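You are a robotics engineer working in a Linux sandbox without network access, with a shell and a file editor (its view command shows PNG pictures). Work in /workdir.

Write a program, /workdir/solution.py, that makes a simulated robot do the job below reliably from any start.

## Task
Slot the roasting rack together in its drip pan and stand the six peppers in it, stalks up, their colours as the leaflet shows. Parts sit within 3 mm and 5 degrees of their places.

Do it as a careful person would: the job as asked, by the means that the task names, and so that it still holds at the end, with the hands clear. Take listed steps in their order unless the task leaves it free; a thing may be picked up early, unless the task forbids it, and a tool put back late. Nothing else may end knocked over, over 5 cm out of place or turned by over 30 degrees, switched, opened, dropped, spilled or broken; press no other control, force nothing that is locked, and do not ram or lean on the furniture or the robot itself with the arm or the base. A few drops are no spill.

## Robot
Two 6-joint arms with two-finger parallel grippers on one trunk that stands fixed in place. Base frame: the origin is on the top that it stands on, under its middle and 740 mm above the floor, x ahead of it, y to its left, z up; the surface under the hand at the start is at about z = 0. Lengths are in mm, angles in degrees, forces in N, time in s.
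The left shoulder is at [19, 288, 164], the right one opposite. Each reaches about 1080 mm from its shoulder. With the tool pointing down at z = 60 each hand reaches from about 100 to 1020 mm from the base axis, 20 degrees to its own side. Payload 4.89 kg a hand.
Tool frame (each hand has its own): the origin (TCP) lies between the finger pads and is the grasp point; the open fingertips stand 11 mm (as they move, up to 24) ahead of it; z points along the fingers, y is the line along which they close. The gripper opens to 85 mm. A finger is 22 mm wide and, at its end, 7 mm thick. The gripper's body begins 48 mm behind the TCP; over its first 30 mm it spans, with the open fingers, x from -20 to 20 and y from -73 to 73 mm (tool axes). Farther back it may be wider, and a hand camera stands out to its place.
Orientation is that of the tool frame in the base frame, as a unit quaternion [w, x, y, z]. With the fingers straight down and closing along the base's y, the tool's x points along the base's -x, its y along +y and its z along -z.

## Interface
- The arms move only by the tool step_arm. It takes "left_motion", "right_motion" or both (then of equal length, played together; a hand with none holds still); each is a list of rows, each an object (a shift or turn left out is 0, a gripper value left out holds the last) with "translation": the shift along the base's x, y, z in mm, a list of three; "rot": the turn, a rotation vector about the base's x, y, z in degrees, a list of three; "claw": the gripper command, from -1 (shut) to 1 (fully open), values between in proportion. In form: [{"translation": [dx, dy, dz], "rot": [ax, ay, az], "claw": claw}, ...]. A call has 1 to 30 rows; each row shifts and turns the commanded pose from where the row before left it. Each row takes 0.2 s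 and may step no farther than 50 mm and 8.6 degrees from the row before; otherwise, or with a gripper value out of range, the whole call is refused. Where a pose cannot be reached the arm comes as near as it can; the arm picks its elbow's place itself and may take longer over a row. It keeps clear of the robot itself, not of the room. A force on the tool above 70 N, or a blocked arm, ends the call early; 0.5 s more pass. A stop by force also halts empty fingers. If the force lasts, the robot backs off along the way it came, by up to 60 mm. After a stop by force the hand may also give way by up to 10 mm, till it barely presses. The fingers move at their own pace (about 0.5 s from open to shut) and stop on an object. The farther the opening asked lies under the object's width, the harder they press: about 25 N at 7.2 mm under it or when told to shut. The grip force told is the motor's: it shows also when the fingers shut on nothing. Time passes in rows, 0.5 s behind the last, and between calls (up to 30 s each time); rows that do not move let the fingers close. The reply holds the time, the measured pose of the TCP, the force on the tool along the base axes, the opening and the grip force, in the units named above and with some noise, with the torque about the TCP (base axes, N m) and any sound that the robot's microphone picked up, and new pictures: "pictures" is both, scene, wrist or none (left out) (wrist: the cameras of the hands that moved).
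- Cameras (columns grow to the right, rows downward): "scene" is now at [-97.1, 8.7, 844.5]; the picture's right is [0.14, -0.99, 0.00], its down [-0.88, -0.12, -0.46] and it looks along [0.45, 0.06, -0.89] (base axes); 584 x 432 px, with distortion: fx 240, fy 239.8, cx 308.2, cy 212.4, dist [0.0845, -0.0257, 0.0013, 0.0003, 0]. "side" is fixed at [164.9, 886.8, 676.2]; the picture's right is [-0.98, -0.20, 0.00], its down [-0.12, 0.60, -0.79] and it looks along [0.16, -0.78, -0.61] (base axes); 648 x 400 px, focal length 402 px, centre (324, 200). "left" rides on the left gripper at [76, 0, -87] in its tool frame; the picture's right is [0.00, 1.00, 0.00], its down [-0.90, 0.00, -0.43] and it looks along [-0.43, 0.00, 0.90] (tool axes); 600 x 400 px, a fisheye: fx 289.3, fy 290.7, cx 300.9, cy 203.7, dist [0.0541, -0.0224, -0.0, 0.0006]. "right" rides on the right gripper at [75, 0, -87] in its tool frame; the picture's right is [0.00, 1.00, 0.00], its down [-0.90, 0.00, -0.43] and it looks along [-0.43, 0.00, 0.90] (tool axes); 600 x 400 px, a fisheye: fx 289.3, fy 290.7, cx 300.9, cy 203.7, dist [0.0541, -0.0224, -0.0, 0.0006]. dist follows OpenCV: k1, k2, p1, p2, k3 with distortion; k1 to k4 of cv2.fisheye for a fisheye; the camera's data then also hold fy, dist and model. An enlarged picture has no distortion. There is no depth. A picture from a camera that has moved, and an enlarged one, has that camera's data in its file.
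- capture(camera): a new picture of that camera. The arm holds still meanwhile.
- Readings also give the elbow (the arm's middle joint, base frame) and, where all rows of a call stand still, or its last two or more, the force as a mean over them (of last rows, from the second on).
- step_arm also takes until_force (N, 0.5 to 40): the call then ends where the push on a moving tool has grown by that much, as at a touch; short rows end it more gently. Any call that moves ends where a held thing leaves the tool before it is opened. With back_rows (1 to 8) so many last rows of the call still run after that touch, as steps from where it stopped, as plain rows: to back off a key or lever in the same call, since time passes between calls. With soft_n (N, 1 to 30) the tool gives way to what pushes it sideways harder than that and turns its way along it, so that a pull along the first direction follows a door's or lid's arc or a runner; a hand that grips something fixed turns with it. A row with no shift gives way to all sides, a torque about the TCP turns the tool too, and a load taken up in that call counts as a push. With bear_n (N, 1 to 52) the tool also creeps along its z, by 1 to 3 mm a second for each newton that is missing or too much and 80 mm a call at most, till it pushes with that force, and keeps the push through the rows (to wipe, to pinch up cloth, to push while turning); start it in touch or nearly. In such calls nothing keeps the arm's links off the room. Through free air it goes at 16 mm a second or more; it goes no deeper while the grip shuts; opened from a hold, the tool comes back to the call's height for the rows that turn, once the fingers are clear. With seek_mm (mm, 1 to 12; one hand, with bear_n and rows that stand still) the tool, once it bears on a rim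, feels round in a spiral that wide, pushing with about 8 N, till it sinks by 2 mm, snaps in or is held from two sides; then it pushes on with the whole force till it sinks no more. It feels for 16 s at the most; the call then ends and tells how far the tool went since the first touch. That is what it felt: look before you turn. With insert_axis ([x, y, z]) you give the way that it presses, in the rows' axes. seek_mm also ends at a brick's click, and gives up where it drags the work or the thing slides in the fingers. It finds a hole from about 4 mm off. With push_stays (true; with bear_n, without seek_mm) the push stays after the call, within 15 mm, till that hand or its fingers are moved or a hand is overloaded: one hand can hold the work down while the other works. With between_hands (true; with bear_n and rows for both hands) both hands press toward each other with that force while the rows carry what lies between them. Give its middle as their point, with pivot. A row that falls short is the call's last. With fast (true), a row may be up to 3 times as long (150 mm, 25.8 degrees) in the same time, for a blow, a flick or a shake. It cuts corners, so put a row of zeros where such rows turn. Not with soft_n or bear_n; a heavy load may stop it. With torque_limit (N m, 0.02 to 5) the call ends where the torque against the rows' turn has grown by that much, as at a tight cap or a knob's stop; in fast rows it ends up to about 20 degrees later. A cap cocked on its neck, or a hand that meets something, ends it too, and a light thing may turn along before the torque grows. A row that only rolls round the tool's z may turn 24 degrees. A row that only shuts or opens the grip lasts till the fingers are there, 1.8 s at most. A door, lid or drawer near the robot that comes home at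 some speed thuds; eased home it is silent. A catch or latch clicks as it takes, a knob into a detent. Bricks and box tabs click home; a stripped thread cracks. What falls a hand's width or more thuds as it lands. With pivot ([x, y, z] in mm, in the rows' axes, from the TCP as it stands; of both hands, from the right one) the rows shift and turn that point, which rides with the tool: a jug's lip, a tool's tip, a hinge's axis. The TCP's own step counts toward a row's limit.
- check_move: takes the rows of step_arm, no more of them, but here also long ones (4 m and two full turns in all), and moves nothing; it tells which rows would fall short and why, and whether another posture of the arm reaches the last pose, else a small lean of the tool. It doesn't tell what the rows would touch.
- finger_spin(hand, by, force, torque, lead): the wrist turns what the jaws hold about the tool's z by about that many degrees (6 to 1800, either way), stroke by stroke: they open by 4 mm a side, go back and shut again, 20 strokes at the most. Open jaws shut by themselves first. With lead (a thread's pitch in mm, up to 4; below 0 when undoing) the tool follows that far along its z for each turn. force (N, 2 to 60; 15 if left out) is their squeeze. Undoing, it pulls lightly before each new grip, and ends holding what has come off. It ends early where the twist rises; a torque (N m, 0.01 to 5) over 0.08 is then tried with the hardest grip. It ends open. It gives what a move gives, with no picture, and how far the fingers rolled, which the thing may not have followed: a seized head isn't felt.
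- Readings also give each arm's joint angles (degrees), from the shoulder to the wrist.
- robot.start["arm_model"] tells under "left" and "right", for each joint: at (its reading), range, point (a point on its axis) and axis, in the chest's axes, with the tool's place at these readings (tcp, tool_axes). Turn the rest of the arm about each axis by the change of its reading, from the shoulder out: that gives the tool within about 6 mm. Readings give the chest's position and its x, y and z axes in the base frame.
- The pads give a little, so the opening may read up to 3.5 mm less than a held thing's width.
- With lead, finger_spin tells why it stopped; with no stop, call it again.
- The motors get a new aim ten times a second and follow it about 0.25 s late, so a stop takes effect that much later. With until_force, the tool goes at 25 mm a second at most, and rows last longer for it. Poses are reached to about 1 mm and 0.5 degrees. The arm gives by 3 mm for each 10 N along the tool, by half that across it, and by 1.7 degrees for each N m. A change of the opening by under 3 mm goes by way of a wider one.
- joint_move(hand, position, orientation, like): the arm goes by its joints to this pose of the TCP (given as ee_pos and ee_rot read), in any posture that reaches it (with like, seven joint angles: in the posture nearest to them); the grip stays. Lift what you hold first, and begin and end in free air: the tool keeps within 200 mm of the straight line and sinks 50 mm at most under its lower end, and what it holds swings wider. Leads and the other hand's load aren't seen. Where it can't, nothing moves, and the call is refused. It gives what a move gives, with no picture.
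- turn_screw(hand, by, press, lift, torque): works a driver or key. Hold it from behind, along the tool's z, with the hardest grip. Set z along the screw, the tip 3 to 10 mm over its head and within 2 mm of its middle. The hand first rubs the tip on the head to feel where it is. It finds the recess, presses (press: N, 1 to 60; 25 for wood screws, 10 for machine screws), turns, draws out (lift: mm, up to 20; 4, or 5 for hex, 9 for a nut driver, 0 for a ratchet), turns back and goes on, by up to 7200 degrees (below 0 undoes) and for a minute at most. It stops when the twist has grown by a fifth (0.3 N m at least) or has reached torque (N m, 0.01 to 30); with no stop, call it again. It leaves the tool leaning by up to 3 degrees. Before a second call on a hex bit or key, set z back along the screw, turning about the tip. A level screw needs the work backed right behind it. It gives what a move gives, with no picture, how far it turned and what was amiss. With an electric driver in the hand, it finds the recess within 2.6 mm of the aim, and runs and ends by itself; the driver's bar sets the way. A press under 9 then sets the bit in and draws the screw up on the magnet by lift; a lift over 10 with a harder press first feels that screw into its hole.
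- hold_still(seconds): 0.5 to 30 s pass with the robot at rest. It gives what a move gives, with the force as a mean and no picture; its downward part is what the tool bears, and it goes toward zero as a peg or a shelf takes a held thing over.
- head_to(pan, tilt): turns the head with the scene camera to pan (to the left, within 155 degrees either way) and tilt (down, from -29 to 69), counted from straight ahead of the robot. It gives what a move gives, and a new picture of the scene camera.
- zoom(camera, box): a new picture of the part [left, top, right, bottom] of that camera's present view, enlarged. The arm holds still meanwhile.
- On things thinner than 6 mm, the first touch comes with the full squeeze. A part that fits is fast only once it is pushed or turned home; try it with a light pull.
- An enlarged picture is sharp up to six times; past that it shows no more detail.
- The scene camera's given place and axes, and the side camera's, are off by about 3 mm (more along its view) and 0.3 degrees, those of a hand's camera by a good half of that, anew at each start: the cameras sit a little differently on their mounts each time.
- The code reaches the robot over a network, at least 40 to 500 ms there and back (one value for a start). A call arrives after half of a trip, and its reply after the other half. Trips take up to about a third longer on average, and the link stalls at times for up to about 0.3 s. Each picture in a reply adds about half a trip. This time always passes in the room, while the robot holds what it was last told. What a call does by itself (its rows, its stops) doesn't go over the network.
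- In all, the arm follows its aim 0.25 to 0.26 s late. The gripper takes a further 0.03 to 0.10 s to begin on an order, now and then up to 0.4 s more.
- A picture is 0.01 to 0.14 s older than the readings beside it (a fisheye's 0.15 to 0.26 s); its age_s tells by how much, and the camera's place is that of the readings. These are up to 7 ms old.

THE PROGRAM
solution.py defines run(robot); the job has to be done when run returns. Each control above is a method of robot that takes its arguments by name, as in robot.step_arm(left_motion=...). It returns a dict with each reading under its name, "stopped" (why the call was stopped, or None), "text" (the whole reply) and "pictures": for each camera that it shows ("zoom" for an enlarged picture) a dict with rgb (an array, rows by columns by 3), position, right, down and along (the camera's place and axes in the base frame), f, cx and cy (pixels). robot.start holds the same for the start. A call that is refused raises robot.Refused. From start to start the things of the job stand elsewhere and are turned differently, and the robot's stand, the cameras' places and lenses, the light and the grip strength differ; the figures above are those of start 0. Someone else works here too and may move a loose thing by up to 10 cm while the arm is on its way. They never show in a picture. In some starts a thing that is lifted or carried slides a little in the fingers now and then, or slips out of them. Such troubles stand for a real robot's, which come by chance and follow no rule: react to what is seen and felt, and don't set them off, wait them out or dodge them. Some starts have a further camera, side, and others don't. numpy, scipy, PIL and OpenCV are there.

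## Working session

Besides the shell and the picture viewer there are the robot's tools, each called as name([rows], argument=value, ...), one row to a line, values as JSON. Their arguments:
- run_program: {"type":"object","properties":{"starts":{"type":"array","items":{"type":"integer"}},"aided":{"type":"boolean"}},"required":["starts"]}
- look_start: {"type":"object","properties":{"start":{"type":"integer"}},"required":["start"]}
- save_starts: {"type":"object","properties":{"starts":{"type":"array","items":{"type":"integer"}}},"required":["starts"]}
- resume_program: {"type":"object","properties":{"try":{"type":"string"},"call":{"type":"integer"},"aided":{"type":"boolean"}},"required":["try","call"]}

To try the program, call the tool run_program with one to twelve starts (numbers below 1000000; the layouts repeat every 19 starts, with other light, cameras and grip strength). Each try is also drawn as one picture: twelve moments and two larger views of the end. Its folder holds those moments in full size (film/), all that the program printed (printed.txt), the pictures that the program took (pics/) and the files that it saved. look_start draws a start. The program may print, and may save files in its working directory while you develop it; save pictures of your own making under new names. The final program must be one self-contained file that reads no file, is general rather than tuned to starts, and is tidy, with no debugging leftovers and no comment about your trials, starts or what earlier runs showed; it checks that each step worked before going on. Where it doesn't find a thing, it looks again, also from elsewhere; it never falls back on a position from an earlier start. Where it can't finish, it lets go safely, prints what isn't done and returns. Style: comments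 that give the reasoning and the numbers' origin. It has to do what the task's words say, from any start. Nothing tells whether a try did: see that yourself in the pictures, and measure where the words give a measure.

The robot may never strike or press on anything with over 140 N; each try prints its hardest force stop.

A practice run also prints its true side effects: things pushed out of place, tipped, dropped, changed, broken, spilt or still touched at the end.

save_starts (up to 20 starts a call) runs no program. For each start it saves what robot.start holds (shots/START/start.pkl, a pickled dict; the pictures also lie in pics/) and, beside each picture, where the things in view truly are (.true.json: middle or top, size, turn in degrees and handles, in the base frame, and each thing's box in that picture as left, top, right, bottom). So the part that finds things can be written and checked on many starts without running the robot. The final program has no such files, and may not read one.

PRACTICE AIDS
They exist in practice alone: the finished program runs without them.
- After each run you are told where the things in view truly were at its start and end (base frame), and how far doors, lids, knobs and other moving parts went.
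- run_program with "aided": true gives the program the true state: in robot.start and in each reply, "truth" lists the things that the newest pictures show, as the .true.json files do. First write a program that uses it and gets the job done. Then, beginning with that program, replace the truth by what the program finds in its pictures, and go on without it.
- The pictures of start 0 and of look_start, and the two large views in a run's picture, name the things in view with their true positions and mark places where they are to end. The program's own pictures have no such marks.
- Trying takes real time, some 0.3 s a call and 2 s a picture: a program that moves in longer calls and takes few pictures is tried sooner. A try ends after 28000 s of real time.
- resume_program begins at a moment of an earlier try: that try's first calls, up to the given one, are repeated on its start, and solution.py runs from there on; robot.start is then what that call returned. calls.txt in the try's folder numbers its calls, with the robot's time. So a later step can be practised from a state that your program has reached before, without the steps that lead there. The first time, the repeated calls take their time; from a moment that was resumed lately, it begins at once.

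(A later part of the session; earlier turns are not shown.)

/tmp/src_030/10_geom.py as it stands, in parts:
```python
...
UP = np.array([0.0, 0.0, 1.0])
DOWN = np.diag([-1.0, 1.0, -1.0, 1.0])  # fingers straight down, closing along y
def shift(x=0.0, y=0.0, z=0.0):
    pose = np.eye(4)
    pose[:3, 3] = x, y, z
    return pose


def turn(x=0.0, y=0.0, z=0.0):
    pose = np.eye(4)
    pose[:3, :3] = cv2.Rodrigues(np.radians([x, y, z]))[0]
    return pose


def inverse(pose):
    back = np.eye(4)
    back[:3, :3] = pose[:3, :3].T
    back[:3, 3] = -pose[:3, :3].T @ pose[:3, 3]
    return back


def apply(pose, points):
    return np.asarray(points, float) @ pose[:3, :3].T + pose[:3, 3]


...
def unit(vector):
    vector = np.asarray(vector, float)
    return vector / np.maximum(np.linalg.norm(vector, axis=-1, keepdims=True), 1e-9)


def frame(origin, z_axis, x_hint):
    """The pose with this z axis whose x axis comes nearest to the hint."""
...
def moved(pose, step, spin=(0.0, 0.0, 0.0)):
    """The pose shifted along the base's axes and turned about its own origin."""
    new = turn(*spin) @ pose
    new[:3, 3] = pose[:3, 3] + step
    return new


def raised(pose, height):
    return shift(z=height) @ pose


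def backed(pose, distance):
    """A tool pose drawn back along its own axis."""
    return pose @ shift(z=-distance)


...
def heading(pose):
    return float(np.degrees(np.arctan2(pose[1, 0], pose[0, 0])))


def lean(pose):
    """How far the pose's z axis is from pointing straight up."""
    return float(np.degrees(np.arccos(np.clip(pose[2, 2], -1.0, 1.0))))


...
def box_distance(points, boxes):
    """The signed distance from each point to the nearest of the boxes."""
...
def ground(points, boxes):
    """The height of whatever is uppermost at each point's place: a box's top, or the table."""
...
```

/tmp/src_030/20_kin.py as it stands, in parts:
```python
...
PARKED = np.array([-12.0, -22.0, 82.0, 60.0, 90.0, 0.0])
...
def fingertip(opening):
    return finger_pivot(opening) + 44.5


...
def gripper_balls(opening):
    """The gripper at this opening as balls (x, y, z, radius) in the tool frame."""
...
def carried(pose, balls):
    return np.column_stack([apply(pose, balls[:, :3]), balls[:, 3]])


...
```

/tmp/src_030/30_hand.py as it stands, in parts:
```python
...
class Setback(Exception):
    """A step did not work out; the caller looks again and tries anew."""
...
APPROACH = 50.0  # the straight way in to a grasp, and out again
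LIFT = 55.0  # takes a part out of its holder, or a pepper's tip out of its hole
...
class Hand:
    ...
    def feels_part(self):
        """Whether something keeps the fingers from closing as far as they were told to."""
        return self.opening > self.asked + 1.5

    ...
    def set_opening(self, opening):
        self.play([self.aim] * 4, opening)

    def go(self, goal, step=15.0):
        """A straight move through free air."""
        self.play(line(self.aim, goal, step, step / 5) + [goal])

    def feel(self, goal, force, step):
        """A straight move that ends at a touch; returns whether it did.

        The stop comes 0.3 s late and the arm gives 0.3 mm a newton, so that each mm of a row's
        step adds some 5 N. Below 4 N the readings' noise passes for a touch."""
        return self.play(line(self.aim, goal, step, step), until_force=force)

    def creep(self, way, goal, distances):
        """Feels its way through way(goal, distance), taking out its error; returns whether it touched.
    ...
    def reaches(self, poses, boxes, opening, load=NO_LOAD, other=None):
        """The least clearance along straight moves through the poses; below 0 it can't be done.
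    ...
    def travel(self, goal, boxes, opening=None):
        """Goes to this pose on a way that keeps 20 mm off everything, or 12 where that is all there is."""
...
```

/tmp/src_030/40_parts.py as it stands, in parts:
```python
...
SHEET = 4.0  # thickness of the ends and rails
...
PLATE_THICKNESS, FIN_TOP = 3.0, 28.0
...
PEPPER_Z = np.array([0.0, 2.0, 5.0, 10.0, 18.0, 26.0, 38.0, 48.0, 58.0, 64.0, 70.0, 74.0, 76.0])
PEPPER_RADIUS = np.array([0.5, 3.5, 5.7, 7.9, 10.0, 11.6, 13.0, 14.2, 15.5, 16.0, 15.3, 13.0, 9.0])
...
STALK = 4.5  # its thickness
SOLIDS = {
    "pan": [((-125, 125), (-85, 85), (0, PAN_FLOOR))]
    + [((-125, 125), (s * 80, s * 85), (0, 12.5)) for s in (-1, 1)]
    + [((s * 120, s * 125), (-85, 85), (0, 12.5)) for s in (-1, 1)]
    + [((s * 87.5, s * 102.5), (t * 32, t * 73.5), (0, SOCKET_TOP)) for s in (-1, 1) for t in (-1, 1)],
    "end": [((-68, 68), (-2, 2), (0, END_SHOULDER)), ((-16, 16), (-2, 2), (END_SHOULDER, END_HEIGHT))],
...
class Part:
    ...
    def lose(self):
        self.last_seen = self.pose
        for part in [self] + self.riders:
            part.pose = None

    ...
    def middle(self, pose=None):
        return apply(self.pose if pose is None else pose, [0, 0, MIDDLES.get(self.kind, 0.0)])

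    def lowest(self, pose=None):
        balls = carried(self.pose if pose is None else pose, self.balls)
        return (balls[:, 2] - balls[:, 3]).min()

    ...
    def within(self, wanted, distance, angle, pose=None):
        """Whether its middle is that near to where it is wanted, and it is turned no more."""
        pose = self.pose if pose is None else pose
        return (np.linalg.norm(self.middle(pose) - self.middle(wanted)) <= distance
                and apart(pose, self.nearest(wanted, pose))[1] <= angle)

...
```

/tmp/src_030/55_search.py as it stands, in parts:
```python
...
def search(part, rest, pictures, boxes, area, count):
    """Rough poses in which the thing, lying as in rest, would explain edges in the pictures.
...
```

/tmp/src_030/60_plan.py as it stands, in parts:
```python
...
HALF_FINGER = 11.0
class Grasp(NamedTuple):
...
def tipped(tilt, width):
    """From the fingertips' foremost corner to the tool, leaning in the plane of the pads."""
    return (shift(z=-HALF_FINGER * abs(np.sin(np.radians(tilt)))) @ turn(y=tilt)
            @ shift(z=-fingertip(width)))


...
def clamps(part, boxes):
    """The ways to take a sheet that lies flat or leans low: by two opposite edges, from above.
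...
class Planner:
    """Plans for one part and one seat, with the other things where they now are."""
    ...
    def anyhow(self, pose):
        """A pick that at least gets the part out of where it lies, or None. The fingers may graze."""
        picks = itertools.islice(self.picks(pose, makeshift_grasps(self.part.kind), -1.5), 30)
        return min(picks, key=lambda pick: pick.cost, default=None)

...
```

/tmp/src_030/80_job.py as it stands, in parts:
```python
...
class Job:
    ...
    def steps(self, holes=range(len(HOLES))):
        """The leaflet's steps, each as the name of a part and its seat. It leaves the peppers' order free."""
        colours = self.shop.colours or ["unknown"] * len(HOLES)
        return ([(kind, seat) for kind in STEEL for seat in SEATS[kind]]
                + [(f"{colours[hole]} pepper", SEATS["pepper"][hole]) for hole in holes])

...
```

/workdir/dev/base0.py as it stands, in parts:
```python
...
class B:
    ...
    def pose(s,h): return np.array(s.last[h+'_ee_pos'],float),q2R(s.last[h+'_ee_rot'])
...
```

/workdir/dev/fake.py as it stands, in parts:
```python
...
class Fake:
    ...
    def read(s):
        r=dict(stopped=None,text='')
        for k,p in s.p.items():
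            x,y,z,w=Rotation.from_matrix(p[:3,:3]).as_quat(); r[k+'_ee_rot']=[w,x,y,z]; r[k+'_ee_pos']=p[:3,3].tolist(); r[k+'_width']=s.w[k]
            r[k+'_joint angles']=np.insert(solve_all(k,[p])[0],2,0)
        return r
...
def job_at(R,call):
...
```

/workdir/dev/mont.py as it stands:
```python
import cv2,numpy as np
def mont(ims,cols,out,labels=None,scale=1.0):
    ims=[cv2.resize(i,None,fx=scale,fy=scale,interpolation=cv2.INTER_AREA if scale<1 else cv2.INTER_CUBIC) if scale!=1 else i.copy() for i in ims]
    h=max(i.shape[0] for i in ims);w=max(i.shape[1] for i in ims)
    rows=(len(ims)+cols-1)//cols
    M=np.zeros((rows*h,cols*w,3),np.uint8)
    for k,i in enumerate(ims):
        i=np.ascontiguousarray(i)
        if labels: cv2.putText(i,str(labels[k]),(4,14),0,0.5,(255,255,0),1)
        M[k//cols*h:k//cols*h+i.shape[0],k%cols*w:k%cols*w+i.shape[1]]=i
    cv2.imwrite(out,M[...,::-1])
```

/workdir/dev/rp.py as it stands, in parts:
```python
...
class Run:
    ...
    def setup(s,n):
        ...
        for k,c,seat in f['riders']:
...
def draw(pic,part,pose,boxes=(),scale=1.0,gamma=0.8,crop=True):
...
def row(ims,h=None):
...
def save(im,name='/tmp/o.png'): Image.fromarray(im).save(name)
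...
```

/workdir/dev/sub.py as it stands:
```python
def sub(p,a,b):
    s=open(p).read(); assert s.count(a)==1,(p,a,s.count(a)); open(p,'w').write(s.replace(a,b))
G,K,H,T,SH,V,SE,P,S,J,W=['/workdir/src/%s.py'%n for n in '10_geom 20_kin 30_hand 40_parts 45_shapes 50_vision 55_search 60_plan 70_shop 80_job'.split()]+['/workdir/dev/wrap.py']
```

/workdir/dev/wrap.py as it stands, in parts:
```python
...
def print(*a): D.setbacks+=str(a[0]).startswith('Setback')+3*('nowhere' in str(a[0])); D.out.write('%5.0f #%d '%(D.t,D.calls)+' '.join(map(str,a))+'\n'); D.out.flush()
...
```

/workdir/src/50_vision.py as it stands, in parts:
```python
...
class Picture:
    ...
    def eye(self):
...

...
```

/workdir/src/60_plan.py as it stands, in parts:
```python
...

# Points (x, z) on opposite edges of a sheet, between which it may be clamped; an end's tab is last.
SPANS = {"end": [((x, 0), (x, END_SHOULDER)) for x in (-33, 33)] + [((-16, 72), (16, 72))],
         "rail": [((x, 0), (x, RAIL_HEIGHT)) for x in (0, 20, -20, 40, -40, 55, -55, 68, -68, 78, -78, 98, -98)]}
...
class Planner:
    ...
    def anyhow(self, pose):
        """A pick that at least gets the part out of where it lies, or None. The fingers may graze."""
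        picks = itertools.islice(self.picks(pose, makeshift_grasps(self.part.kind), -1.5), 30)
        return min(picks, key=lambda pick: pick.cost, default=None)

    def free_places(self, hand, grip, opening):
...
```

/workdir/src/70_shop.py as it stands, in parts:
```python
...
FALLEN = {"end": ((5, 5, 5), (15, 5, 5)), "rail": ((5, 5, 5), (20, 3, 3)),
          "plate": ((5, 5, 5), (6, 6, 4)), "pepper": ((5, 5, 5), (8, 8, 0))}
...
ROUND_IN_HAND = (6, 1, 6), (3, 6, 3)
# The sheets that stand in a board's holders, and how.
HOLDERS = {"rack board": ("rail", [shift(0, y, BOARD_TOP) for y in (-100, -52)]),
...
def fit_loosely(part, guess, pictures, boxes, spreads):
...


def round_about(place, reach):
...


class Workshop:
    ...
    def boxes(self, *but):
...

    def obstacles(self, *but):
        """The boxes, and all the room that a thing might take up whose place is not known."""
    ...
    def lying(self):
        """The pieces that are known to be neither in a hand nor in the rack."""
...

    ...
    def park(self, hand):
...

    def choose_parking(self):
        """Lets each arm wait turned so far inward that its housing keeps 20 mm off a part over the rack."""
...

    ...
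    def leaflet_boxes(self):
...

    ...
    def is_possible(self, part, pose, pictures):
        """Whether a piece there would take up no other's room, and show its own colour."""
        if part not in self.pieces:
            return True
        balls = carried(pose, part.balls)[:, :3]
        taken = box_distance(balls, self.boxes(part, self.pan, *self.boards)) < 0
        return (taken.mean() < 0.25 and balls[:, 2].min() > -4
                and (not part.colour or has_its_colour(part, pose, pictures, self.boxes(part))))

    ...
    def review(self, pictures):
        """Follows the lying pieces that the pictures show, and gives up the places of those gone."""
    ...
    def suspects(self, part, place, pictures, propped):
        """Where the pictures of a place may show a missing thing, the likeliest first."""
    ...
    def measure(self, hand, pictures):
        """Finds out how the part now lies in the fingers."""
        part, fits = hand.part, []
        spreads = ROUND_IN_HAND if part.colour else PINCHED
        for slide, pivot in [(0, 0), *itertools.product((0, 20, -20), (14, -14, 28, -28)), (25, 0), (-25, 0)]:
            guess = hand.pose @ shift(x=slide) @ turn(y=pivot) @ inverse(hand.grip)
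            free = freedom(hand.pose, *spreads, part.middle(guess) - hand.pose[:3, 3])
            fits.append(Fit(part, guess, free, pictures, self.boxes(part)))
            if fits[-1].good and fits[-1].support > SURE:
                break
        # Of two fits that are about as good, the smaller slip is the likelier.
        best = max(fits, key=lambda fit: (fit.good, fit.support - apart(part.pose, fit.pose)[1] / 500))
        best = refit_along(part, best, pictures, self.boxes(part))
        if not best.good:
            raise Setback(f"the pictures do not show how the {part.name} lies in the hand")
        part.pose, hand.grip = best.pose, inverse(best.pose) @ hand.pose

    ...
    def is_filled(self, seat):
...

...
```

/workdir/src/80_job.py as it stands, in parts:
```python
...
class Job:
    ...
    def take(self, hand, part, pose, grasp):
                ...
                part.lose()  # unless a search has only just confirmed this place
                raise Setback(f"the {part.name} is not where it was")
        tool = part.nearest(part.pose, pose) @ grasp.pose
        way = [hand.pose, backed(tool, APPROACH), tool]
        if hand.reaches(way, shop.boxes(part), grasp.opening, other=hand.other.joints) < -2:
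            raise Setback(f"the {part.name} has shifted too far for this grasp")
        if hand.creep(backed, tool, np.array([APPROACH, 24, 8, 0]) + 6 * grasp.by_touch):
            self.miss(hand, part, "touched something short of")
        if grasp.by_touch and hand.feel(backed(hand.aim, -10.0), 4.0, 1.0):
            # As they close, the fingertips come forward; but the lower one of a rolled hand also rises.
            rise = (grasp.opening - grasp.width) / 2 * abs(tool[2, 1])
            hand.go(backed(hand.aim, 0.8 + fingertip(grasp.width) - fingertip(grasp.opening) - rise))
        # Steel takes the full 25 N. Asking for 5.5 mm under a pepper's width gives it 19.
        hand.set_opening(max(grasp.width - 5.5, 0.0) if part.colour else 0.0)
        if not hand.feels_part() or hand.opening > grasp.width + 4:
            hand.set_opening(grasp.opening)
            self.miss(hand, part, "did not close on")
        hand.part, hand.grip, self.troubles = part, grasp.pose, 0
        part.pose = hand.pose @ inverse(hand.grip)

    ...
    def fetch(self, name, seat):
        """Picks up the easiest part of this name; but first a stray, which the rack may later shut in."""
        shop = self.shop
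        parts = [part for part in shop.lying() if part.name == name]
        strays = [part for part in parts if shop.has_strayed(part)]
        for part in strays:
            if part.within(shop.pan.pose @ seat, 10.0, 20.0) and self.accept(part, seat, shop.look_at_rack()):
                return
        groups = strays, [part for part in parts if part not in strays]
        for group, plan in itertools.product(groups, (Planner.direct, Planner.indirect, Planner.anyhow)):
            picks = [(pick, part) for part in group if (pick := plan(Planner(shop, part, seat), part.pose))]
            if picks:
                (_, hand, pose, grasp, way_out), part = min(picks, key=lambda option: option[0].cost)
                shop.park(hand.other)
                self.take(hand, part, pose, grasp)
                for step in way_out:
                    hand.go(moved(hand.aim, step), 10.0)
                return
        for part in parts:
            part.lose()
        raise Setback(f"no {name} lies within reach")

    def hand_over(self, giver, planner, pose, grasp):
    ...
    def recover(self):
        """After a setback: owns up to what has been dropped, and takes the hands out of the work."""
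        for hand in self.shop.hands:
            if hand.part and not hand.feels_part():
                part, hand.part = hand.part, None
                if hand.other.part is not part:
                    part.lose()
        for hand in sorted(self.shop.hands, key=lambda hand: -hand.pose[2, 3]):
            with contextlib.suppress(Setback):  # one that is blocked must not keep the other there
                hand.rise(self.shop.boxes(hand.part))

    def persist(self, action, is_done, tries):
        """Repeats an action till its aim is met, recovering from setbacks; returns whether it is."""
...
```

View /tmp/o.png

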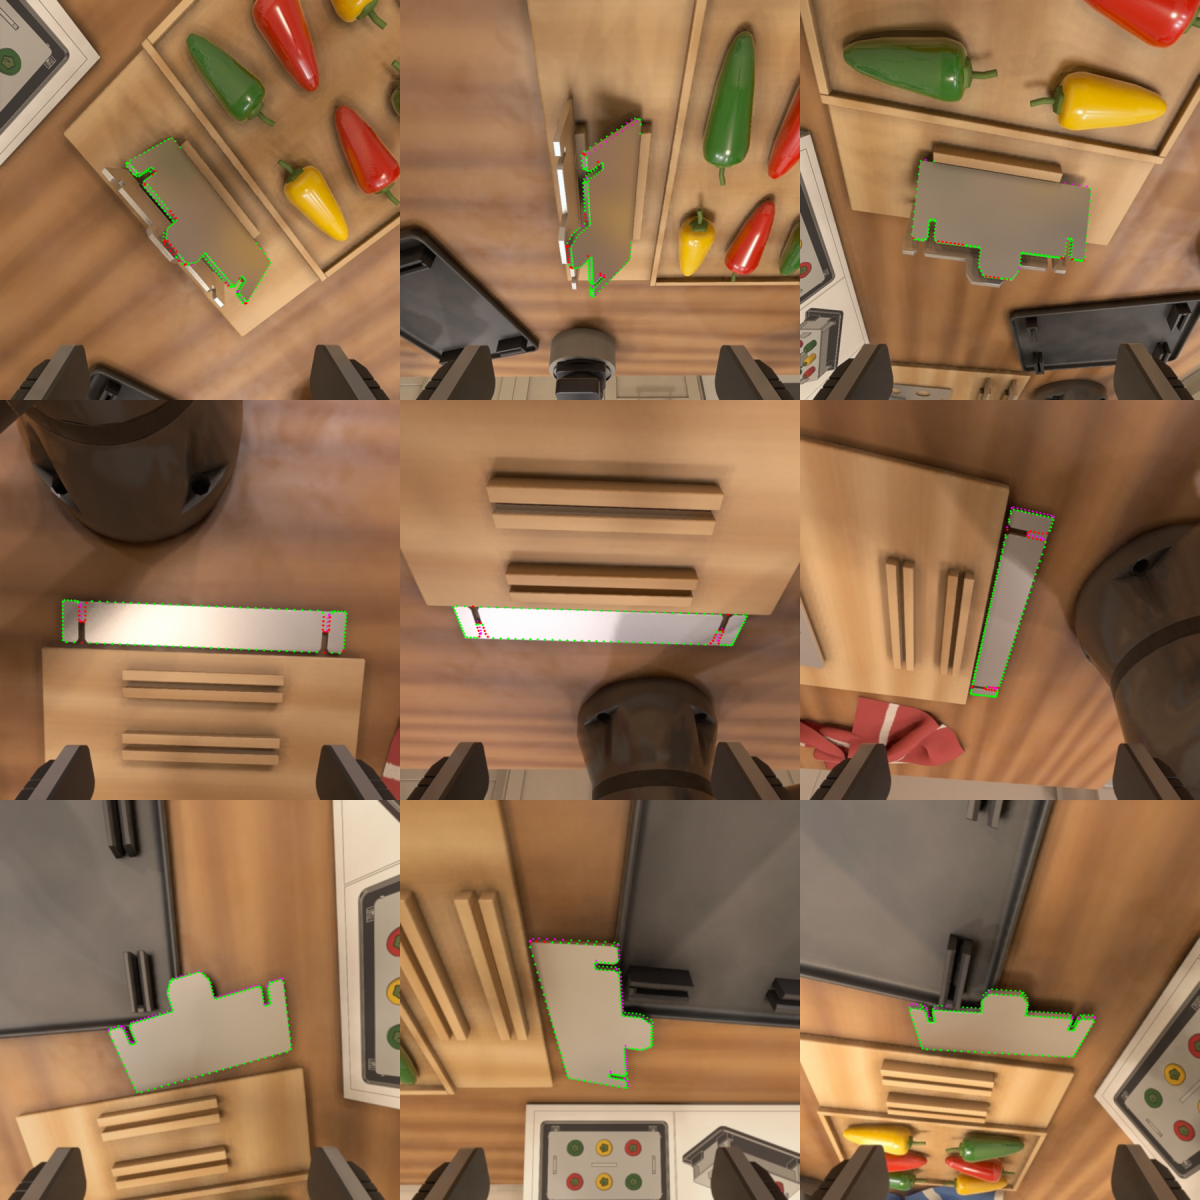

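```bash
cd /workdir; grep -B6 -A12 STOP runs/033_start406/log.txt | sed -E 's/  +/ /g' | cut -c1-130 | tail -17; python3 - <<'E'
exec(open('/workdir/dev/rp.py').read().split("if __name__")[0])
R=Run('033_start406')
for m in R.L['moves']:
    if 122<m[0]<141: print(m[0],m[2],m[3],m[4],m[5],m[6],m[7],(m[8] or '')[:40])
f,part,pics=R.setup(159); F=[n for n,f in enumerate(R.L['fits']) if f['by'].endswith('<sightings') and f['support']>.55]
f2,_,p2=R.setup(F[0])
save(row([draw(p,part,f['pose'],f['boxes'],1.0,crop=False) for p in p2+pics[1:]],380))
E
```

```text
 225 #116 located end True err[-1.1 0.1 -0.4] yaw-0.2 lean90.0/90
 225 #116 take end right cost 33 at [ 160.9 -130.9 6.6] tip [-33.0 -5.3 30.0] dir [ -0.0 -10.0 -0.0] touch cpu 40
 241 #122 fit159 take end s0.87 n280 moved[ 0.3 0.2 -0.7] err[-0.8 0.3 -1.1] yaw-0.2 lean89.7/90
 247 #126 creep False [-0.1 -0.6 -0.6] [ 0.3 0.2 -0.1]
 251 #128 STOP stopped in row 3 (right hand): the force on the tool passed its limit at 70 N (the readings are from after the stop
 251 #128 Setback: the right hand was stopped: stopped in row 3 (right hand): the force on the tool passed its limit at 70 N (the 
 264 #136 take end right cost 33 at [ 161.2 -130.7 5.9] tip [-33.0 -4.7 30.0] dir [ -0.0 -10.0 -0.1] touch cpu 41
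 272 #138 SOUND heard: thud
 274 #142 fit160 take end s0.02 n328 moved[0.5 0.3 0.6] !!err[ 28.6 -22.5 4.5] yaw-9.2 lean89.6/90
 274 #142 Setback: the end is not where it was.
 281 #146 locate end
 345 #172 fit218 sightings end s0.79 n542 moved[-0.3 -0.1 0.1] err[-1.0 -0.2 -1.1] yaw0.1 lean89.9/90
 345 #172 fit219 sightings end s0.79 n542 moved[-0.3 -0.1 -0.3] err[-1.0 -0.2 -1.1] yaw0.1 lean89.9/90
 345 #172 board rack board at [331.4 390.0 11.5]
 345 #172 board pepper board err[-0.8 0.7 -0.5] yaw0.0 lean0.0/0
 345 #172 located end True err[-1.0 -0.2 -1.1] yaw0.1 lean89.9/90
 352 #174 take end left cost 33 at [ 132.0 -108.2 0.9] tip [33.0 -2.3 30.0] dir [ 0.0 -10.0 -0.0] touch cpu 61
123 right 2 None [122.7, -139.1, 75.6] 74.1 [-0.7, 0.4, 0.1] 
124 right 9 8.0 [123.8, -138.6, 48.9] 74.1 [0.5, -0.3, 0.0] 
125 right 6 8.0 [124.7, -137.3, 35.0] 74.1 [0.3, -0.2, 0.4] 
126 right 3 8.0 [125.4, -138.3, 25.4] 74.1 [-0.6, -0.2, 0.9] 
127 right 10 4.0 [126.7, -137.3, 15.8] 74.1 [-0.3, 0.1, 0.4] 
128 right 4 None [126.2, -137.9, 19.9] 60.0 [0.4, 0.7, -0.3] stopped in row 3 (right hand): the force
129 right 5 15.0 [124.6, -138.1, 44.7] 60.0 [-0.5, -0.6, -1.6] 
130 right 5 15.0 [122.7, -138.4, 70.2] 60.0 [0.2, -0.4, -1.1] 
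131 right 5 15.0 [122.8, -138.9, 95.2] 60.0 [1.2, -0.4, -1.0] 
132 right 5 15.0 [122.6, -138.0, 119.6] 60.0 [-0.1, -0.7, -0.2] 
133 right 5 15.0 [123.1, -138.5, 144.7] 60.0 [0.0, -0.3, -1.0] 
134 right 5 15.0 [123.5, -138.2, 169.6] 60.0 [0.0, 0.2, -1.3] 
135 right 5 15.0 [123.9, -138.7, 194.6] 60.0 [0.1, 0.1, -0.3] 
136 right 5 15.0 [123.6, -138.1, 219.7] 60.0 [0.2, -0.2, -1.0] 
138 right 30 None [122.9, -140.3, 70.8] 74.6 [0.0, 0.0, -0.4] 
139 right 4 None [122.9, -140.4, 70.8] 74.6 [0.0, -0.2, 0.3] 
140 right 2 None [122.9, -140.4, 70.8] 74.6 [1.1, 0.0, -0.3] 
```

View /tmp/o.png

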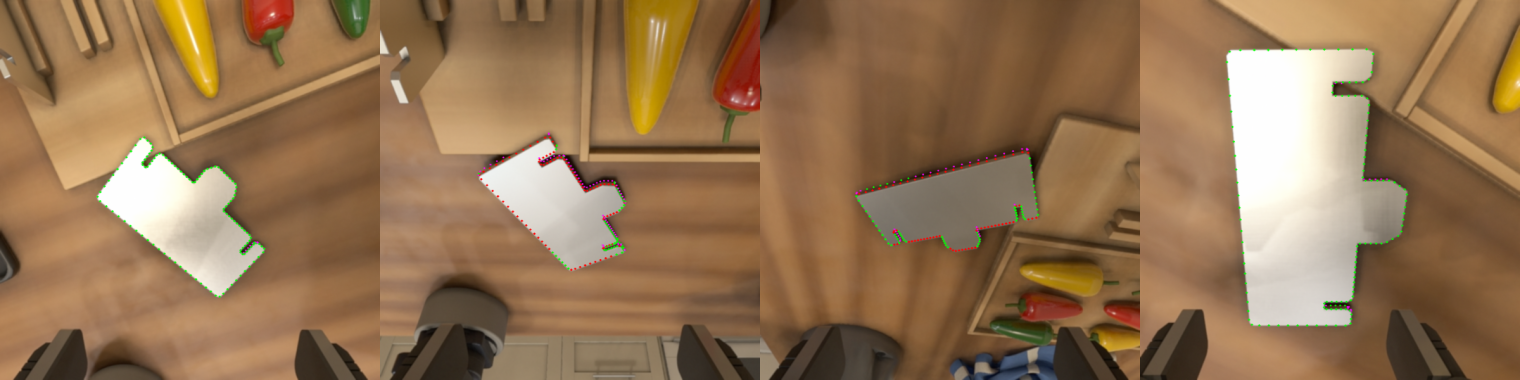

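```bash
cd /workdir; python3 - <<'E'
exec(open('dev/sub.py').read())
sub(J,'''        if grasp.by_touch and hand.feel(backed(hand.aim, -10.0), 4.0, 1.0):
            # As they close, the fingertips come forward; but the lower one of a rolled hand also rises.
            rise = (grasp.opening - grasp.width) / 2 * abs(tool[2, 1])
            hand.go(backed(hand.aim, 0.8 + fingertip(grasp.width) - fingertip(grasp.opening) - rise))
''','''        if grasp.by_touch:
            # As they close, the fingertips come forward; but the lower one of a rolled hand also rises.
            rise = (grasp.opening - grasp.width) / 2 * abs(tool[2, 1])
            forward = fingertip(grasp.width) - fingertip(grasp.opening) - rise
            hand.feel(backed(hand.aim, -10.0 - forward), 4.0, 1.0)
            hand.go(backed(hand.aim, 0.8 + forward))
''')
sub(J,'''  # one that is blocked must not keep the other there
''','''  # one that is blocked must not keep the other there
                if not hand.part and hand.feels_part():  # it was stopped while it closed
                    hand.set_opening(hand.loose)
''')
sub(P,"for x in (-33, 33)]","for x in (-33, 33, -56, 56)]")
E
grep -n "def gripper_balls" -B12 -A32 src/20_kin.py
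```

```text
109-def finger_pivot(opening):
110-    """Where a finger hinges on its 57.5 mm link, along the tool's z; its tip is 44.5 mm farther.
111-
112-    This gives the stated 11 mm ahead of the TCP when open and 24 mm when shut."""
113-    return -77.5 + np.sqrt(57.5 ** 2 - (opening / 2 - 5.7) ** 2)
114-
115-
116-def fingertip(opening):
117-    return finger_pivot(opening) + 44.5
118-
119-
120-@functools.cache
121:def gripper_balls(opening):
122-    """The gripper at this opening as balls (x, y, z, radius) in the tool frame."""
123-    gap, pivot = opening / 2, finger_pivot(opening)
124-    share = 1 - opening / FULL_OPENING
125-    balls = [(x, gap + 3.7, z, 3.7) for x in (-7.5, 0, 7.5)
126-             for z in np.linspace(pivot + 8, pivot + 41.5, 7)]
127-    # The outer linkage runs from the finger's heel over the knuckle to the palm.
128-    corners = np.array([[gap + 8, pivot + 4], [gap + 25, pivot - 6],
129-                        [63 - 8 * share, -87 + 23 * share], [31, -84]])
130-    for a, b in zip(corners, corners[1:]):
131-        balls += [(x, y, z, 8.0) for x in (-7, 7) for y, z in np.linspace(a, b, 4)]
132-    balls += [(x, y, z, 6.0) for x in (-14, 0, 14)
133-              for y, z in np.linspace([gap + 7.5, pivot], [13, -77], 6)]
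134-    balls += [(x, -y, z, r) for x, y, z, r in balls]
135-    balls += [(x, y, -80, 17.0) for x in (-12, 12) for y in (-24, 0, 24)]
136-    balls += [(0, 0, -105, 42.0), (0, 0, -135, 40.0), (-42, 0, -113, 26.0), (83, 0, -100, 22.0),
137-              (55, 0, -120, 12.0)]
138-    return np.array(balls, float)
139-
140-
141-def carried(pose, balls):
142-    return np.column_stack([apply(pose, balls[:, :3]), balls[:, 3]])
143-
144-
145-def arm_balls(side, joints, pose, opening):
146-    """A whole arm as balls in the base frame, for what it hides from the cameras."""
147-    capsules = skeleton(side, joints)[1][0]
148-    balls = [(*point, radius) for (a, b), radius in zip(capsules[:8], LINK_RADII + 5)
149-             for point in np.linspace(a, b, 2 + int(np.linalg.norm(b - a) / 35))]
150-    return np.vstack([balls, carried(pose, gripper_balls(round(opening)))])
151-
152-
153-def body_clearance(capsules, other):
```

```bash
cd /workdir; cat > dev/stuck.py <<'E'
exec(open('/workdir/dev/fake.py').read())
def stuck(run,call):
    job,F=job_at(Run(run),call); s=job.shop
    for p in s.pieces:
        if p.pose is None: p.pose=p.last_seen
    for h in s.hands: h.joints=PARKED
    s.choose_parking(); name,seat=next((nm,se) for nm,se in job.steps() if not s.is_filled(se))
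    return job,[p for p in s.lying() if p.name==name],seat
CASES=[('033_start411',380),('033_start402',2000),('033_start405',181)]
E
cat > /tmp/a.py <<'E'
exec(open('/workdir/dev/stuck.py').read())
def mk(kind):
    for x,z,tilt,flip,s in itertools.product((40,52,60),(20,32,46),(0,20,40,55,68),(0,180),(1,-1)):
      for t in (tilt,-tilt):
        yield (s*x,z,t,flip),Grasp(0,shift(s*x,0,z)@DOWN@turn(z=flip)@tipped(t,SHEET),5.,14.)
for c in CASES:
    job,parts,seat=stuck(*c); s=job.shop
    for p in parts:
        print(c,p.middle(),lean(p.pose),[bool(getattr(Planner,nm)(Planner(s,p,seat),p.pose)) for nm in ('direct','indirect','anyhow')])
        if c[0].endswith('411'):
            out=[]
            for key,g in mk('end'):
                b=carried(g.pose,gripper_balls(14))
                if (box_distance(b[:,:3],p.boxes(np.eye(4)))-b[:,3]).min()<1: continue
                t=p.pose@g.pose
                for h in s.hands:
                    r=h.reaches([backed(t,50),t],s.boxes(p),14); r2=h.reaches([t,raised(t,55)],s.boxes(p),14)
                    if r>0: out.append((round(r,1),round(r2,1),key,h.side,round(t[2,2],2)))
            print(len(out),sorted(out,reverse=True)[:8])
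E
python3 /tmp/a.py
```

```text
('033_start411', 380) [290.14  -9.29  50.05] 4.107204624508097 [False, False, False]
371 [(2.6, 1.9, (-52, 46, 40, 180), 'right', np.float64(-0.76)), (2.6, 1.9, (-52, 46, 40, 180), 'left', np.float64(-0.76)), (2.6, 1.9, (-60, 46, 40, 0), 'right', np.float64(-0.77)), (2.6, 1.9, (-60, 46, 40, 0), 'left', np.float64(-0.77)), (2.6, 1.9, (-60, 46, 20, 180), 'right', np.float64(-0.94)), (2.6, 1.9, (-60, 46, 20, 180), 'left', np.float64(-0.94)), (2.6, 1.9, (-60, 46, -20, 0), 'right', np.float64(-0.94)), (2.6, 1.9, (-60, 46, -20, 0), 'left', np.float64(-0.94))]
('033_start411', 380) [290.2   -6.75  50.24] 4.224718126583149 [False, False, False]
372 [(2.6, 2.6, (60, 46, 40, 180), 'right', np.float64(-0.77)), (2.6, 2.6, (60, 46, 40, 180), 'left', np.float64(-0.77)), (2.6, 2.6, (60, 46, 20, 180), 'right', np.float64(-0.94)), (2.6, 2.6, (60, 46, 20, 180), 'left', np.float64(-0.94)), (2.6, 2.6, (60, 46, 20, 0), 'right', np.float64(-0.94)), (2.6, 2.6, (60, 46, 20, 0), 'left', np.float64(-0.94)), (2.6, 2.6, (60, 46, 0, 180), 'right', np.float64(-1.0)), (2.6, 2.6, (60, 46, 0, 180), 'right', np.float64(-1.0))]
('033_start402', 2000) [198.4  468.62   0.69] 91.92765190217193 [False, False, False]
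('033_start405', 181) [335.64   8.05  13.2 ] 72.52913598874096 [False, True, True]
```

```bash
cd /workdir; sed -i "s/('033_start411',380)/('033_start411',120)/" dev/stuck.py; python3 /tmp/a.py | head -4 | sed 's/np.float64//g'; grep "located\|Setback\| take " runs/033_start411/log.txt | sed -E 's/  +/ /g' | cut -c1-120 | sed -n 14,30p
```

```text
('033_start411', 120) [281.44 -35.24  54.04] 36.62493566636223 [False, False, False]
6 [(4.8, 4.8, (60, 32, 40, 0), 'left', (-0.61)), (4.3, 4.3, (52, 20, 40, 0), 'left', (-0.61)), (2.4, 2.4, (60, 20, 40, 0), 'left', (-0.61)), (0.3, 0.5, (52, 32, 40, 0), 'left', (-0.61)), (0.0, 0.4, (60, 32, 20, 0), 'right', (-0.75)), (0.0, 0.4, (60, 32, 20, 0), 'left', (-0.75))]
('033_start411', 120) [289.87  -9.47  50.73] 3.562886877731766 [False, False, False]
4 [(1.1, -1.5, (-60, 20, 20, 180), 'right', (-0.94)), (1.1, -1.5, (-60, 20, 20, 180), 'left', (-0.94)), (0.3, 0.3, (-60, 46, 20, 180), 'right', (-0.94)), (0.3, 0.3, (-60, 46, 20, 180), 'left', (-0.94))]
 604 #263 Setback: no end lies within reach.
 661 #287 located end True err[ 0.1 -1.3 -1.0] yaw0.1 lean4.1/4
 733 #313 located end True err[ 0.9 -1.1 -1.8] yaw0.1 lean36.9/37
 742 #315 take end left cost 47 at [281.9 -35.1 54.2] tip [-0.0 3.7 71.6] dir [-0.0 9.7 2.6] cpu 190
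 750 #320 fit768 take end s0.81 n226 moved[-0.2 0.1 0.5] err[ 0.6 -0.9 -1.3] yaw0.3 lean36.6/37
 759 #324 Setback: the left hand touched something short of the end.
 838 #357 located end True err[ 0.2 0.3 -0.8] yaw0.3 lean4.2/4
 838 #357 Setback: no end lies within reach.
 898 #382 located end True err[ 0.2 0.2 -1.0] yaw0.3 lean4.2/4
 1363 #592 located end True err[ 0.8 0.4 -1.7] yaw0.3 lean29.8/37
 1363 #592 Setback: no end lies within reach.
 1430 #618 located end True err[ 0.4 0.2 -0.9] yaw0.3 lean4.2/4
 1479 #642 located end True err[ 0.6 -1.4 -1.3] yaw0.2 lean36.7/37
 1506 #656 Setback: no end lies within reach.
 1569 #682 located end True err[ 0.5 0.2 -0.9] yaw0.3 lean4.2/4
 1618 #706 located end True err[ 0.4 -1.3 -1.2] yaw0.2 lean36.7/37
 1618 #706 Setback: no end lies within reach.
```

```bash
cd /workdir; python3 - <<'E'
exec(open('dev/sub.py').read())
s=open(P).read()
a=s.index('@functools.cache\ndef standard_grasps'); b=s.index('# Points (x, z) on opposite edges')
s=s[:a]+'''def pinches(kind, offsets, tips, tilts, opening):
    """Ways to pinch steel by its faces, with the fingertips so far from its middle and its foot.

    The best come first: deep, square and near the middle, where its weight has no lever."""
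    sides = [np.eye(4)] + [shift(z=SOLIDS[kind][0][2][1]) @ turn(y=180)] * (kind != "plate")
    own, grasps = Part(kind).boxes(np.eye(4)), []
    for x, tip, tilt, flip, side in itertools.product(
            {sign * x for x in offsets for sign in (1, -1)}, tips,
            {sign * tilt for tilt in tilts for sign in (1, -1)}, (0, 180), sides):
        pose = side @ shift(x, 0, tip) @ DOWN @ turn(z=flip) @ tipped(tilt, SHEET)
        lever = abs(apply(pose, [0, 0, 14])[0])
        balls = carried(pose, gripper_balls(24))
        if lever < 103 and (box_distance(balls[:, :3], own) - balls[:, 3]).min() > 1:
            grasps.append(Grasp(0.6 * lever + 0.4 * abs(tilt) + 0.8 * (tip - tips[0]), pose, 5.0, opening))
    return sorted(grasps, key=lambda grasp: grasp.cost)


@functools.cache
def standard_grasps(kind):
    """The ways to hold a part that do not depend on how it lies, the best first.

    A pepper is taken at its widest, from the stalk's side, with the pads 7 mm past its axis."""
    if kind == "pepper":
        return [Grasp(abs(slant - 45) / 3 + flip / 40,
                      shift(z=64) @ turn(y=slant) @ DOWN @ turn(z=flip) @ shift(z=-16), 31.5, 39.0)
                for slant in (45, 60, 75, 83) for flip in (0, 180)]
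    places = {"end": ((0, 17, 34, 52), (36.0,), (0, 20, 40)),
              "rail": ((0, 15, 30, 45, 60, 75, 88, 98), (5.0, 15.5), (0, 15, 30, 40, 50, 60)),
              "plate": ((0,), (PLATE_THICKNESS + 2,), (0, 15, 30))}
    return pinches(kind, *places[kind], 24.0)


@functools.cache
def makeshift_grasps(kind):
    """More ways to hold a part that has fallen where there is little room.

    Steel: with the fingers barely open, an end also from its side. A pepper: by its stalk, or anywhere
    along it with the pads only 3 mm past its axis; they meet it at their edge, toward its thick end."""
    if kind != "pepper":
        sideways = pinches(kind, (52, 60), (20.0, 32.0), (20, 40, 50), 14.0) if kind == "end" else []
        return [grasp._replace(opening=14.0) for grasp in standard_grasps(kind)] + sideways
    grasps = []
    for z, slant, flip in itertools.product((64, 45, 25, 88), range(30, 151, 15), (0, 180)):
        width = 2 * np.interp(min(z + HALF_FINGER, 64), PEPPER_Z, PEPPER_RADIUS) if z < PEPPER_Z[-1] else STALK
        pose = shift(z=z) @ turn(y=slant) @ DOWN @ turn(z=flip) @ shift(z=3 - fingertip(width))
        grasps.append(Grasp(20 + abs(z - 60) + abs(slant - 80) / 3, pose, width, max(width + 7, 22)))
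    return grasps


'''+s[b:]
open(P,'w').write(s)
sub(P,'''        """A pick that at least gets the part out of where it lies, or None. The fingers may graze."""
        picks = itertools.islice(self.picks(pose, makeshift_grasps(self.part.kind), -1.5), 30)
        return min(picks, key=lambda pick: pick.cost, default=None)
''','''        """A pick that at least gets the part out of where it lies, or None. If need be, the fingers graze."""
        for margin in (1.0, -1.5):
            if picks := list(itertools.islice(self.picks(pose, makeshift_grasps(self.part.kind), margin), 30)):
                return min(picks, key=lambda pick: pick.cost)
        return None

    def shove(self):
        """How shut fingers can slide the part to where it can be picked: hand, start and step; or None."""
        part, twin = self.part, Planner(self.shop, Part(self.part.kind, self.part.colour))
        balls, twin.boxes = carried(part.pose, part.balls), self.boxes
        for distance, bearing in itertools.product((60, 110), range(0, 360, 30)):
            way = apply(turn(z=heading(part.pose) + bearing), [1, 0, 0])
            passed = balls[:, :3] + np.linspace(0, distance, 20)[:, None, None] * way
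            room = (box_distance(passed, self.boxes) - balls[:, 3]).min(1)
            if room.min() < min(room[0], 0) - 1:
                continue
            # The fingers come down in line with its middle, so that it is not turned.
            spots = part.middle() * [1, 1, 0] - np.arange(10, 140, 4)[:, None] * way
            gaps = np.linalg.norm(spots[:, None, :2] - balls[:, :2], axis=2) - balls[:, 3]
            spot = spots[np.argmax(gaps.min(1) > 15)]
            spot[2] = ground(spot[None], self.boxes)[0] + 2
            step, twin.part.pose = (distance + 10) * way, moved(part.pose, distance * way)
            for hand, side in itertools.product(self.shop.hands, (1, -1)):
                start = backed(frame(spot, -UP, side * np.cross(way, UP)), fingertip(0))
                if (hand.reaches([backed(start, APPROACH), start], self.shop.boxes(), 0) > 0
                        and hand.reaches([start, moved(start, step), moved(start, step + LIFT * UP)], self.boxes, 0) > 0
                        and next(twin.picks(twin.part.pose), None)):
                    return hand, start, step
        return None
''')
sub(J,'''        for part in parts:
            part.lose()
        raise Setback(f"no {name} lies within reach")
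''','''        shove = next(filter(None, (Planner(shop, part).shove() for part in strays)), None)
        try:
            if shove:
                self.slide(*shove)
        finally:
            for part in strays or parts:
                part.lose()
        raise Setback(f"no {name} lay so that it could be gripped")

    def slide(self, hand, start, step):
        """Feels for the surface with shut fingers, and pushes gently along just over it."""
        self.shop.park(hand.other)
        hand.travel(backed(start, APPROACH), self.shop.obstacles(), 0.0)
        if not hand.creep(backed, start, (APPROACH, 24, 6)):
            hand.feel(backed(hand.aim, -10.0), 4.0, 1.0)
            hand.go(backed(hand.aim, 1.2))
            hand.feel(moved(hand.aim, step), 5.0, 3.0)
            hand.go(moved(hand.aim, UP - 4 * unit(step)))
''')
sub(S,'''        return (taken.mean() < 0.25 and balls[:, 2].min() > -4
''','''        is_known = any(other is not part and other.kind == part.kind and other.pose is not None
                       and other.within(pose, 8.0, 12.0) for other in self.pieces)
        return (taken.mean() < 0.25 and balls[:, 2].min() > -4 and not is_known
''')
sub(S,'''        for slide, pivot in [(0, 0), *itertools.product((0, 20, -20), (14, -14, 28, -28)), (25, 0), (-25, 0)]:
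            guess = hand.pose @ shift(x=slide) @ turn(y=pivot) @ inverse(hand.grip)
''','''        for slip in SLIPS:
            guess = hand.pose @ slip @ inverse(hand.grip)
''')
sub(S,'''# The sheets that stand in''','''# Where fits of a held part start: as it was gripped, then pivoted or slid by more than a fit takes up.
SLIPS = ([np.eye(4)] + [shift(x=x) @ turn(y=y) for x in (0, 20, -20) for y in (14, -14, 28, -28)]
         + [shift(x=25), shift(x=-25), shift(z=16), shift(z=30)])
# The sheets that stand in''')
E
cat > /tmp/a.py <<'E'
exec(open('/workdir/dev/stuck.py').read())
for c in CASES:
    job,parts,seat=stuck(*c); s=job.shop
    for p in parts:
        t=time.time(); k=Planner(s,p,seat).anyhow(p.pose); sh=Planner(s,p).shove()
        print(c,p.middle(),k and (k.hand.side,apply(k.grasp.pose,[0,0,22]),k.grasp.opening),sh and (sh[0].side,sh[1][:3,3],sh[2]),'%.0fs'%(time.time()-t))
# the leaning end of 401 in the pictures of the first station
R=Run('033_start401'); job,F=job_at(R,170); s=job.shop; p=[q for q in s.pieces if q.pose is None][0]
ids=[i for i,l in enumerate(R.L['pics']) if l['call']>165][:3]; pics=[R.pic(i) for i in ids]; s.review(pics)
t=time.time(); S_=s.suspects(p,p.middle(p.last_seen)*[1,1,0],pics,True); print(time.time()-t,[(p.middle(q),round(lean(q))) for q in S_[:5]])
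print([(t['centre'],t['tilt']) for t in pics[0].truth if t['name']=='rack end'])
E
python3 /tmp/a.py
```

```text
('033_start411', 120) [281.44 -35.24  54.04] ('left', array([53.53,  0.  , 28.89]), 14.0) ('left', array([234.61,  -8.35,  96.15]), array([ 60.71, -34.85,   0.  ])) 1s
('033_start411', 120) [289.87  -9.47  50.73] ('right', array([-34.  ,   0.  ,  38.38]), 14.0) None 3s
('033_start402', 2000) [198.4  468.62   0.69] None None 1s
('033_start405', 181) [335.64   8.05  13.2 ] ('left', array([-56.  ,  -5.49,  29.16]), np.float64(68.91149575795697)) None 1s
9.656929969787598 [(array([425.43,  74.1 ,  44.69]), 35), (array([411.83,  70.42,  64.08]), 38), (array([422.61,  36.8 ,  37.93]), 16)]
[([289.0, -34.0, 55.0], 37), ([290.0, -60.0, 51.0], 4)]
```

```bash
cd /workdir; cat > /tmp/a.py <<'E'
exec(open('/workdir/dev/stuck.py').read())
job,parts,seat=stuck(*CASES[1]); s=job.shop; p=parts[0]; P=Planner(s,p); old=p.pose
for sg in (1,-1):
    way=sg*old[:3,0]*[1,1,0]; spot=p.middle(old)-126*way; spot[2]=2
    for h in s.hands:
        for side in (1,-1):
            st=backed(frame(spot,-UP,side*np.cross(way,UP)),fingertip(0)); print(way,h.side,side,'%.1f %.1f'%(h.reaches([backed(st,50),st],P.boxes,0),h.reaches([st,moved(st,70*way)],P.boxes,0)))
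    for d in (60,110):
        p.pose=moved(old,d*way); print(d,len(list(clamps(p,P.boxes))),len(list(P.picks(p.pose))),len(list(P.picks(p.pose,margin=-1.5))))
R=Run('033_start401'); job,F=job_at(R,170); s=job.shop; p=[q for q in s.pieces if q.pose is None][0]
ids=[i for i,l in enumerate(R.L['pics']) if l['call']>165][:3]; pics=[R.pic(i) for i in ids]; s.review(pics)
tw=[q for q in s.pieces if q.kind=='end' and q.pose is not None][0]
for ang,lev in ((50,8),(50,18),(35,8),(35,18),(40,15)):
  for ign in ([],tw.boxes()):
    r=turn(x=ang); r=raised(r,lev-p.lowest(r)); G=search(p,r,pics,s.leaflet_boxes()+ign,round_about(p.middle(p.last_seen),220),4)
    print(ang,lev,len(ign),[(p.middle(g).round().tolist()[:2],round(fit_loosely(p,g,pics,s.boxes(p),FALLEN).support*100)) for g in G])
true=shift(289,-34,55)@turn(x=37)@shift(z=-41); f=fit_loosely(p,true,pics,s.boxes(p),FALLEN); print(f.support,f.seen)
save(row([draw(q,p,f.pose,s.boxes(p),1.0,crop=False) for q in pics],330))
E
python3 /tmp/a.py
```

```text
[-0.04 -1.    0.  ] left 1 -inf -inf
[-0.04 -1.    0.  ] left -1 -inf -inf
[-0.04 -1.    0.  ] right 1 -inf -inf
[-0.04 -1.    0.  ] right -1 -inf -inf
60 182 4 8
110 182 8 10
[ 0.04  1.   -0.  ] left 1 -inf -inf
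[ 0.04  1.   -0.  ] left -1 -inf -inf
[ 0.04  1.   -0.  ] right 1 -28.6 -29.4
[ 0.04  1.   -0.  ] right -1 -88.1 -70.1
60 182 7 8
110 182 20 21
50 8 0 [([274.0, -54.0], 16), ([232.0, -50.0], 13), ([233.0, -54.0], 10), ([288.0, 70.0], 13)]
50 8 2 [([338.0, 94.0], 14), ([234.0, 108.0], 13), ([289.0, 69.0], 12), ([343.0, 135.0], 15)]
50 18 0 [([277.0, -44.0], 48), ([254.0, -46.0], 15), ([340.0, 111.0], 14), ([295.0, -72.0], 9)]
50 18 2 [([431.0, 36.0], 42), ([340.0, 111.0], 15), ([298.0, -178.0], 15), ([328.0, -129.0], 12)]
35 8 0 [([437.0, 86.0], 62), ([437.0, 59.0], 50), ([283.0, -24.0], 18), ([439.0, 112.0], 61)]
35 8 2 [([437.0, 84.0], 60), ([437.0, 56.0], 47), ([436.0, 110.0], 63), ([433.0, 27.0], 42)]
35 18 0 [([286.0, -33.0], 58), ([289.0, -72.0], 49), ([430.0, 36.0], 38), ([430.0, 78.0], 47)]
35 18 2 [([286.0, -33.0], 58), ([430.0, 43.0], 41), ([430.0, 77.0], 45), ([430.0, 9.0], 32)]
40 15 0 [([275.0, -40.0], 58), ([344.0, 110.0], 14), ([336.0, -117.0], 11), ([326.0, -96.0], 18)]
40 15 2 [([287.0, -166.0], 17), ([344.0, 111.0], 15), ([336.0, -117.0], 10), ([427.0, 32.0], 42)]
0.5824368328848963 518
```

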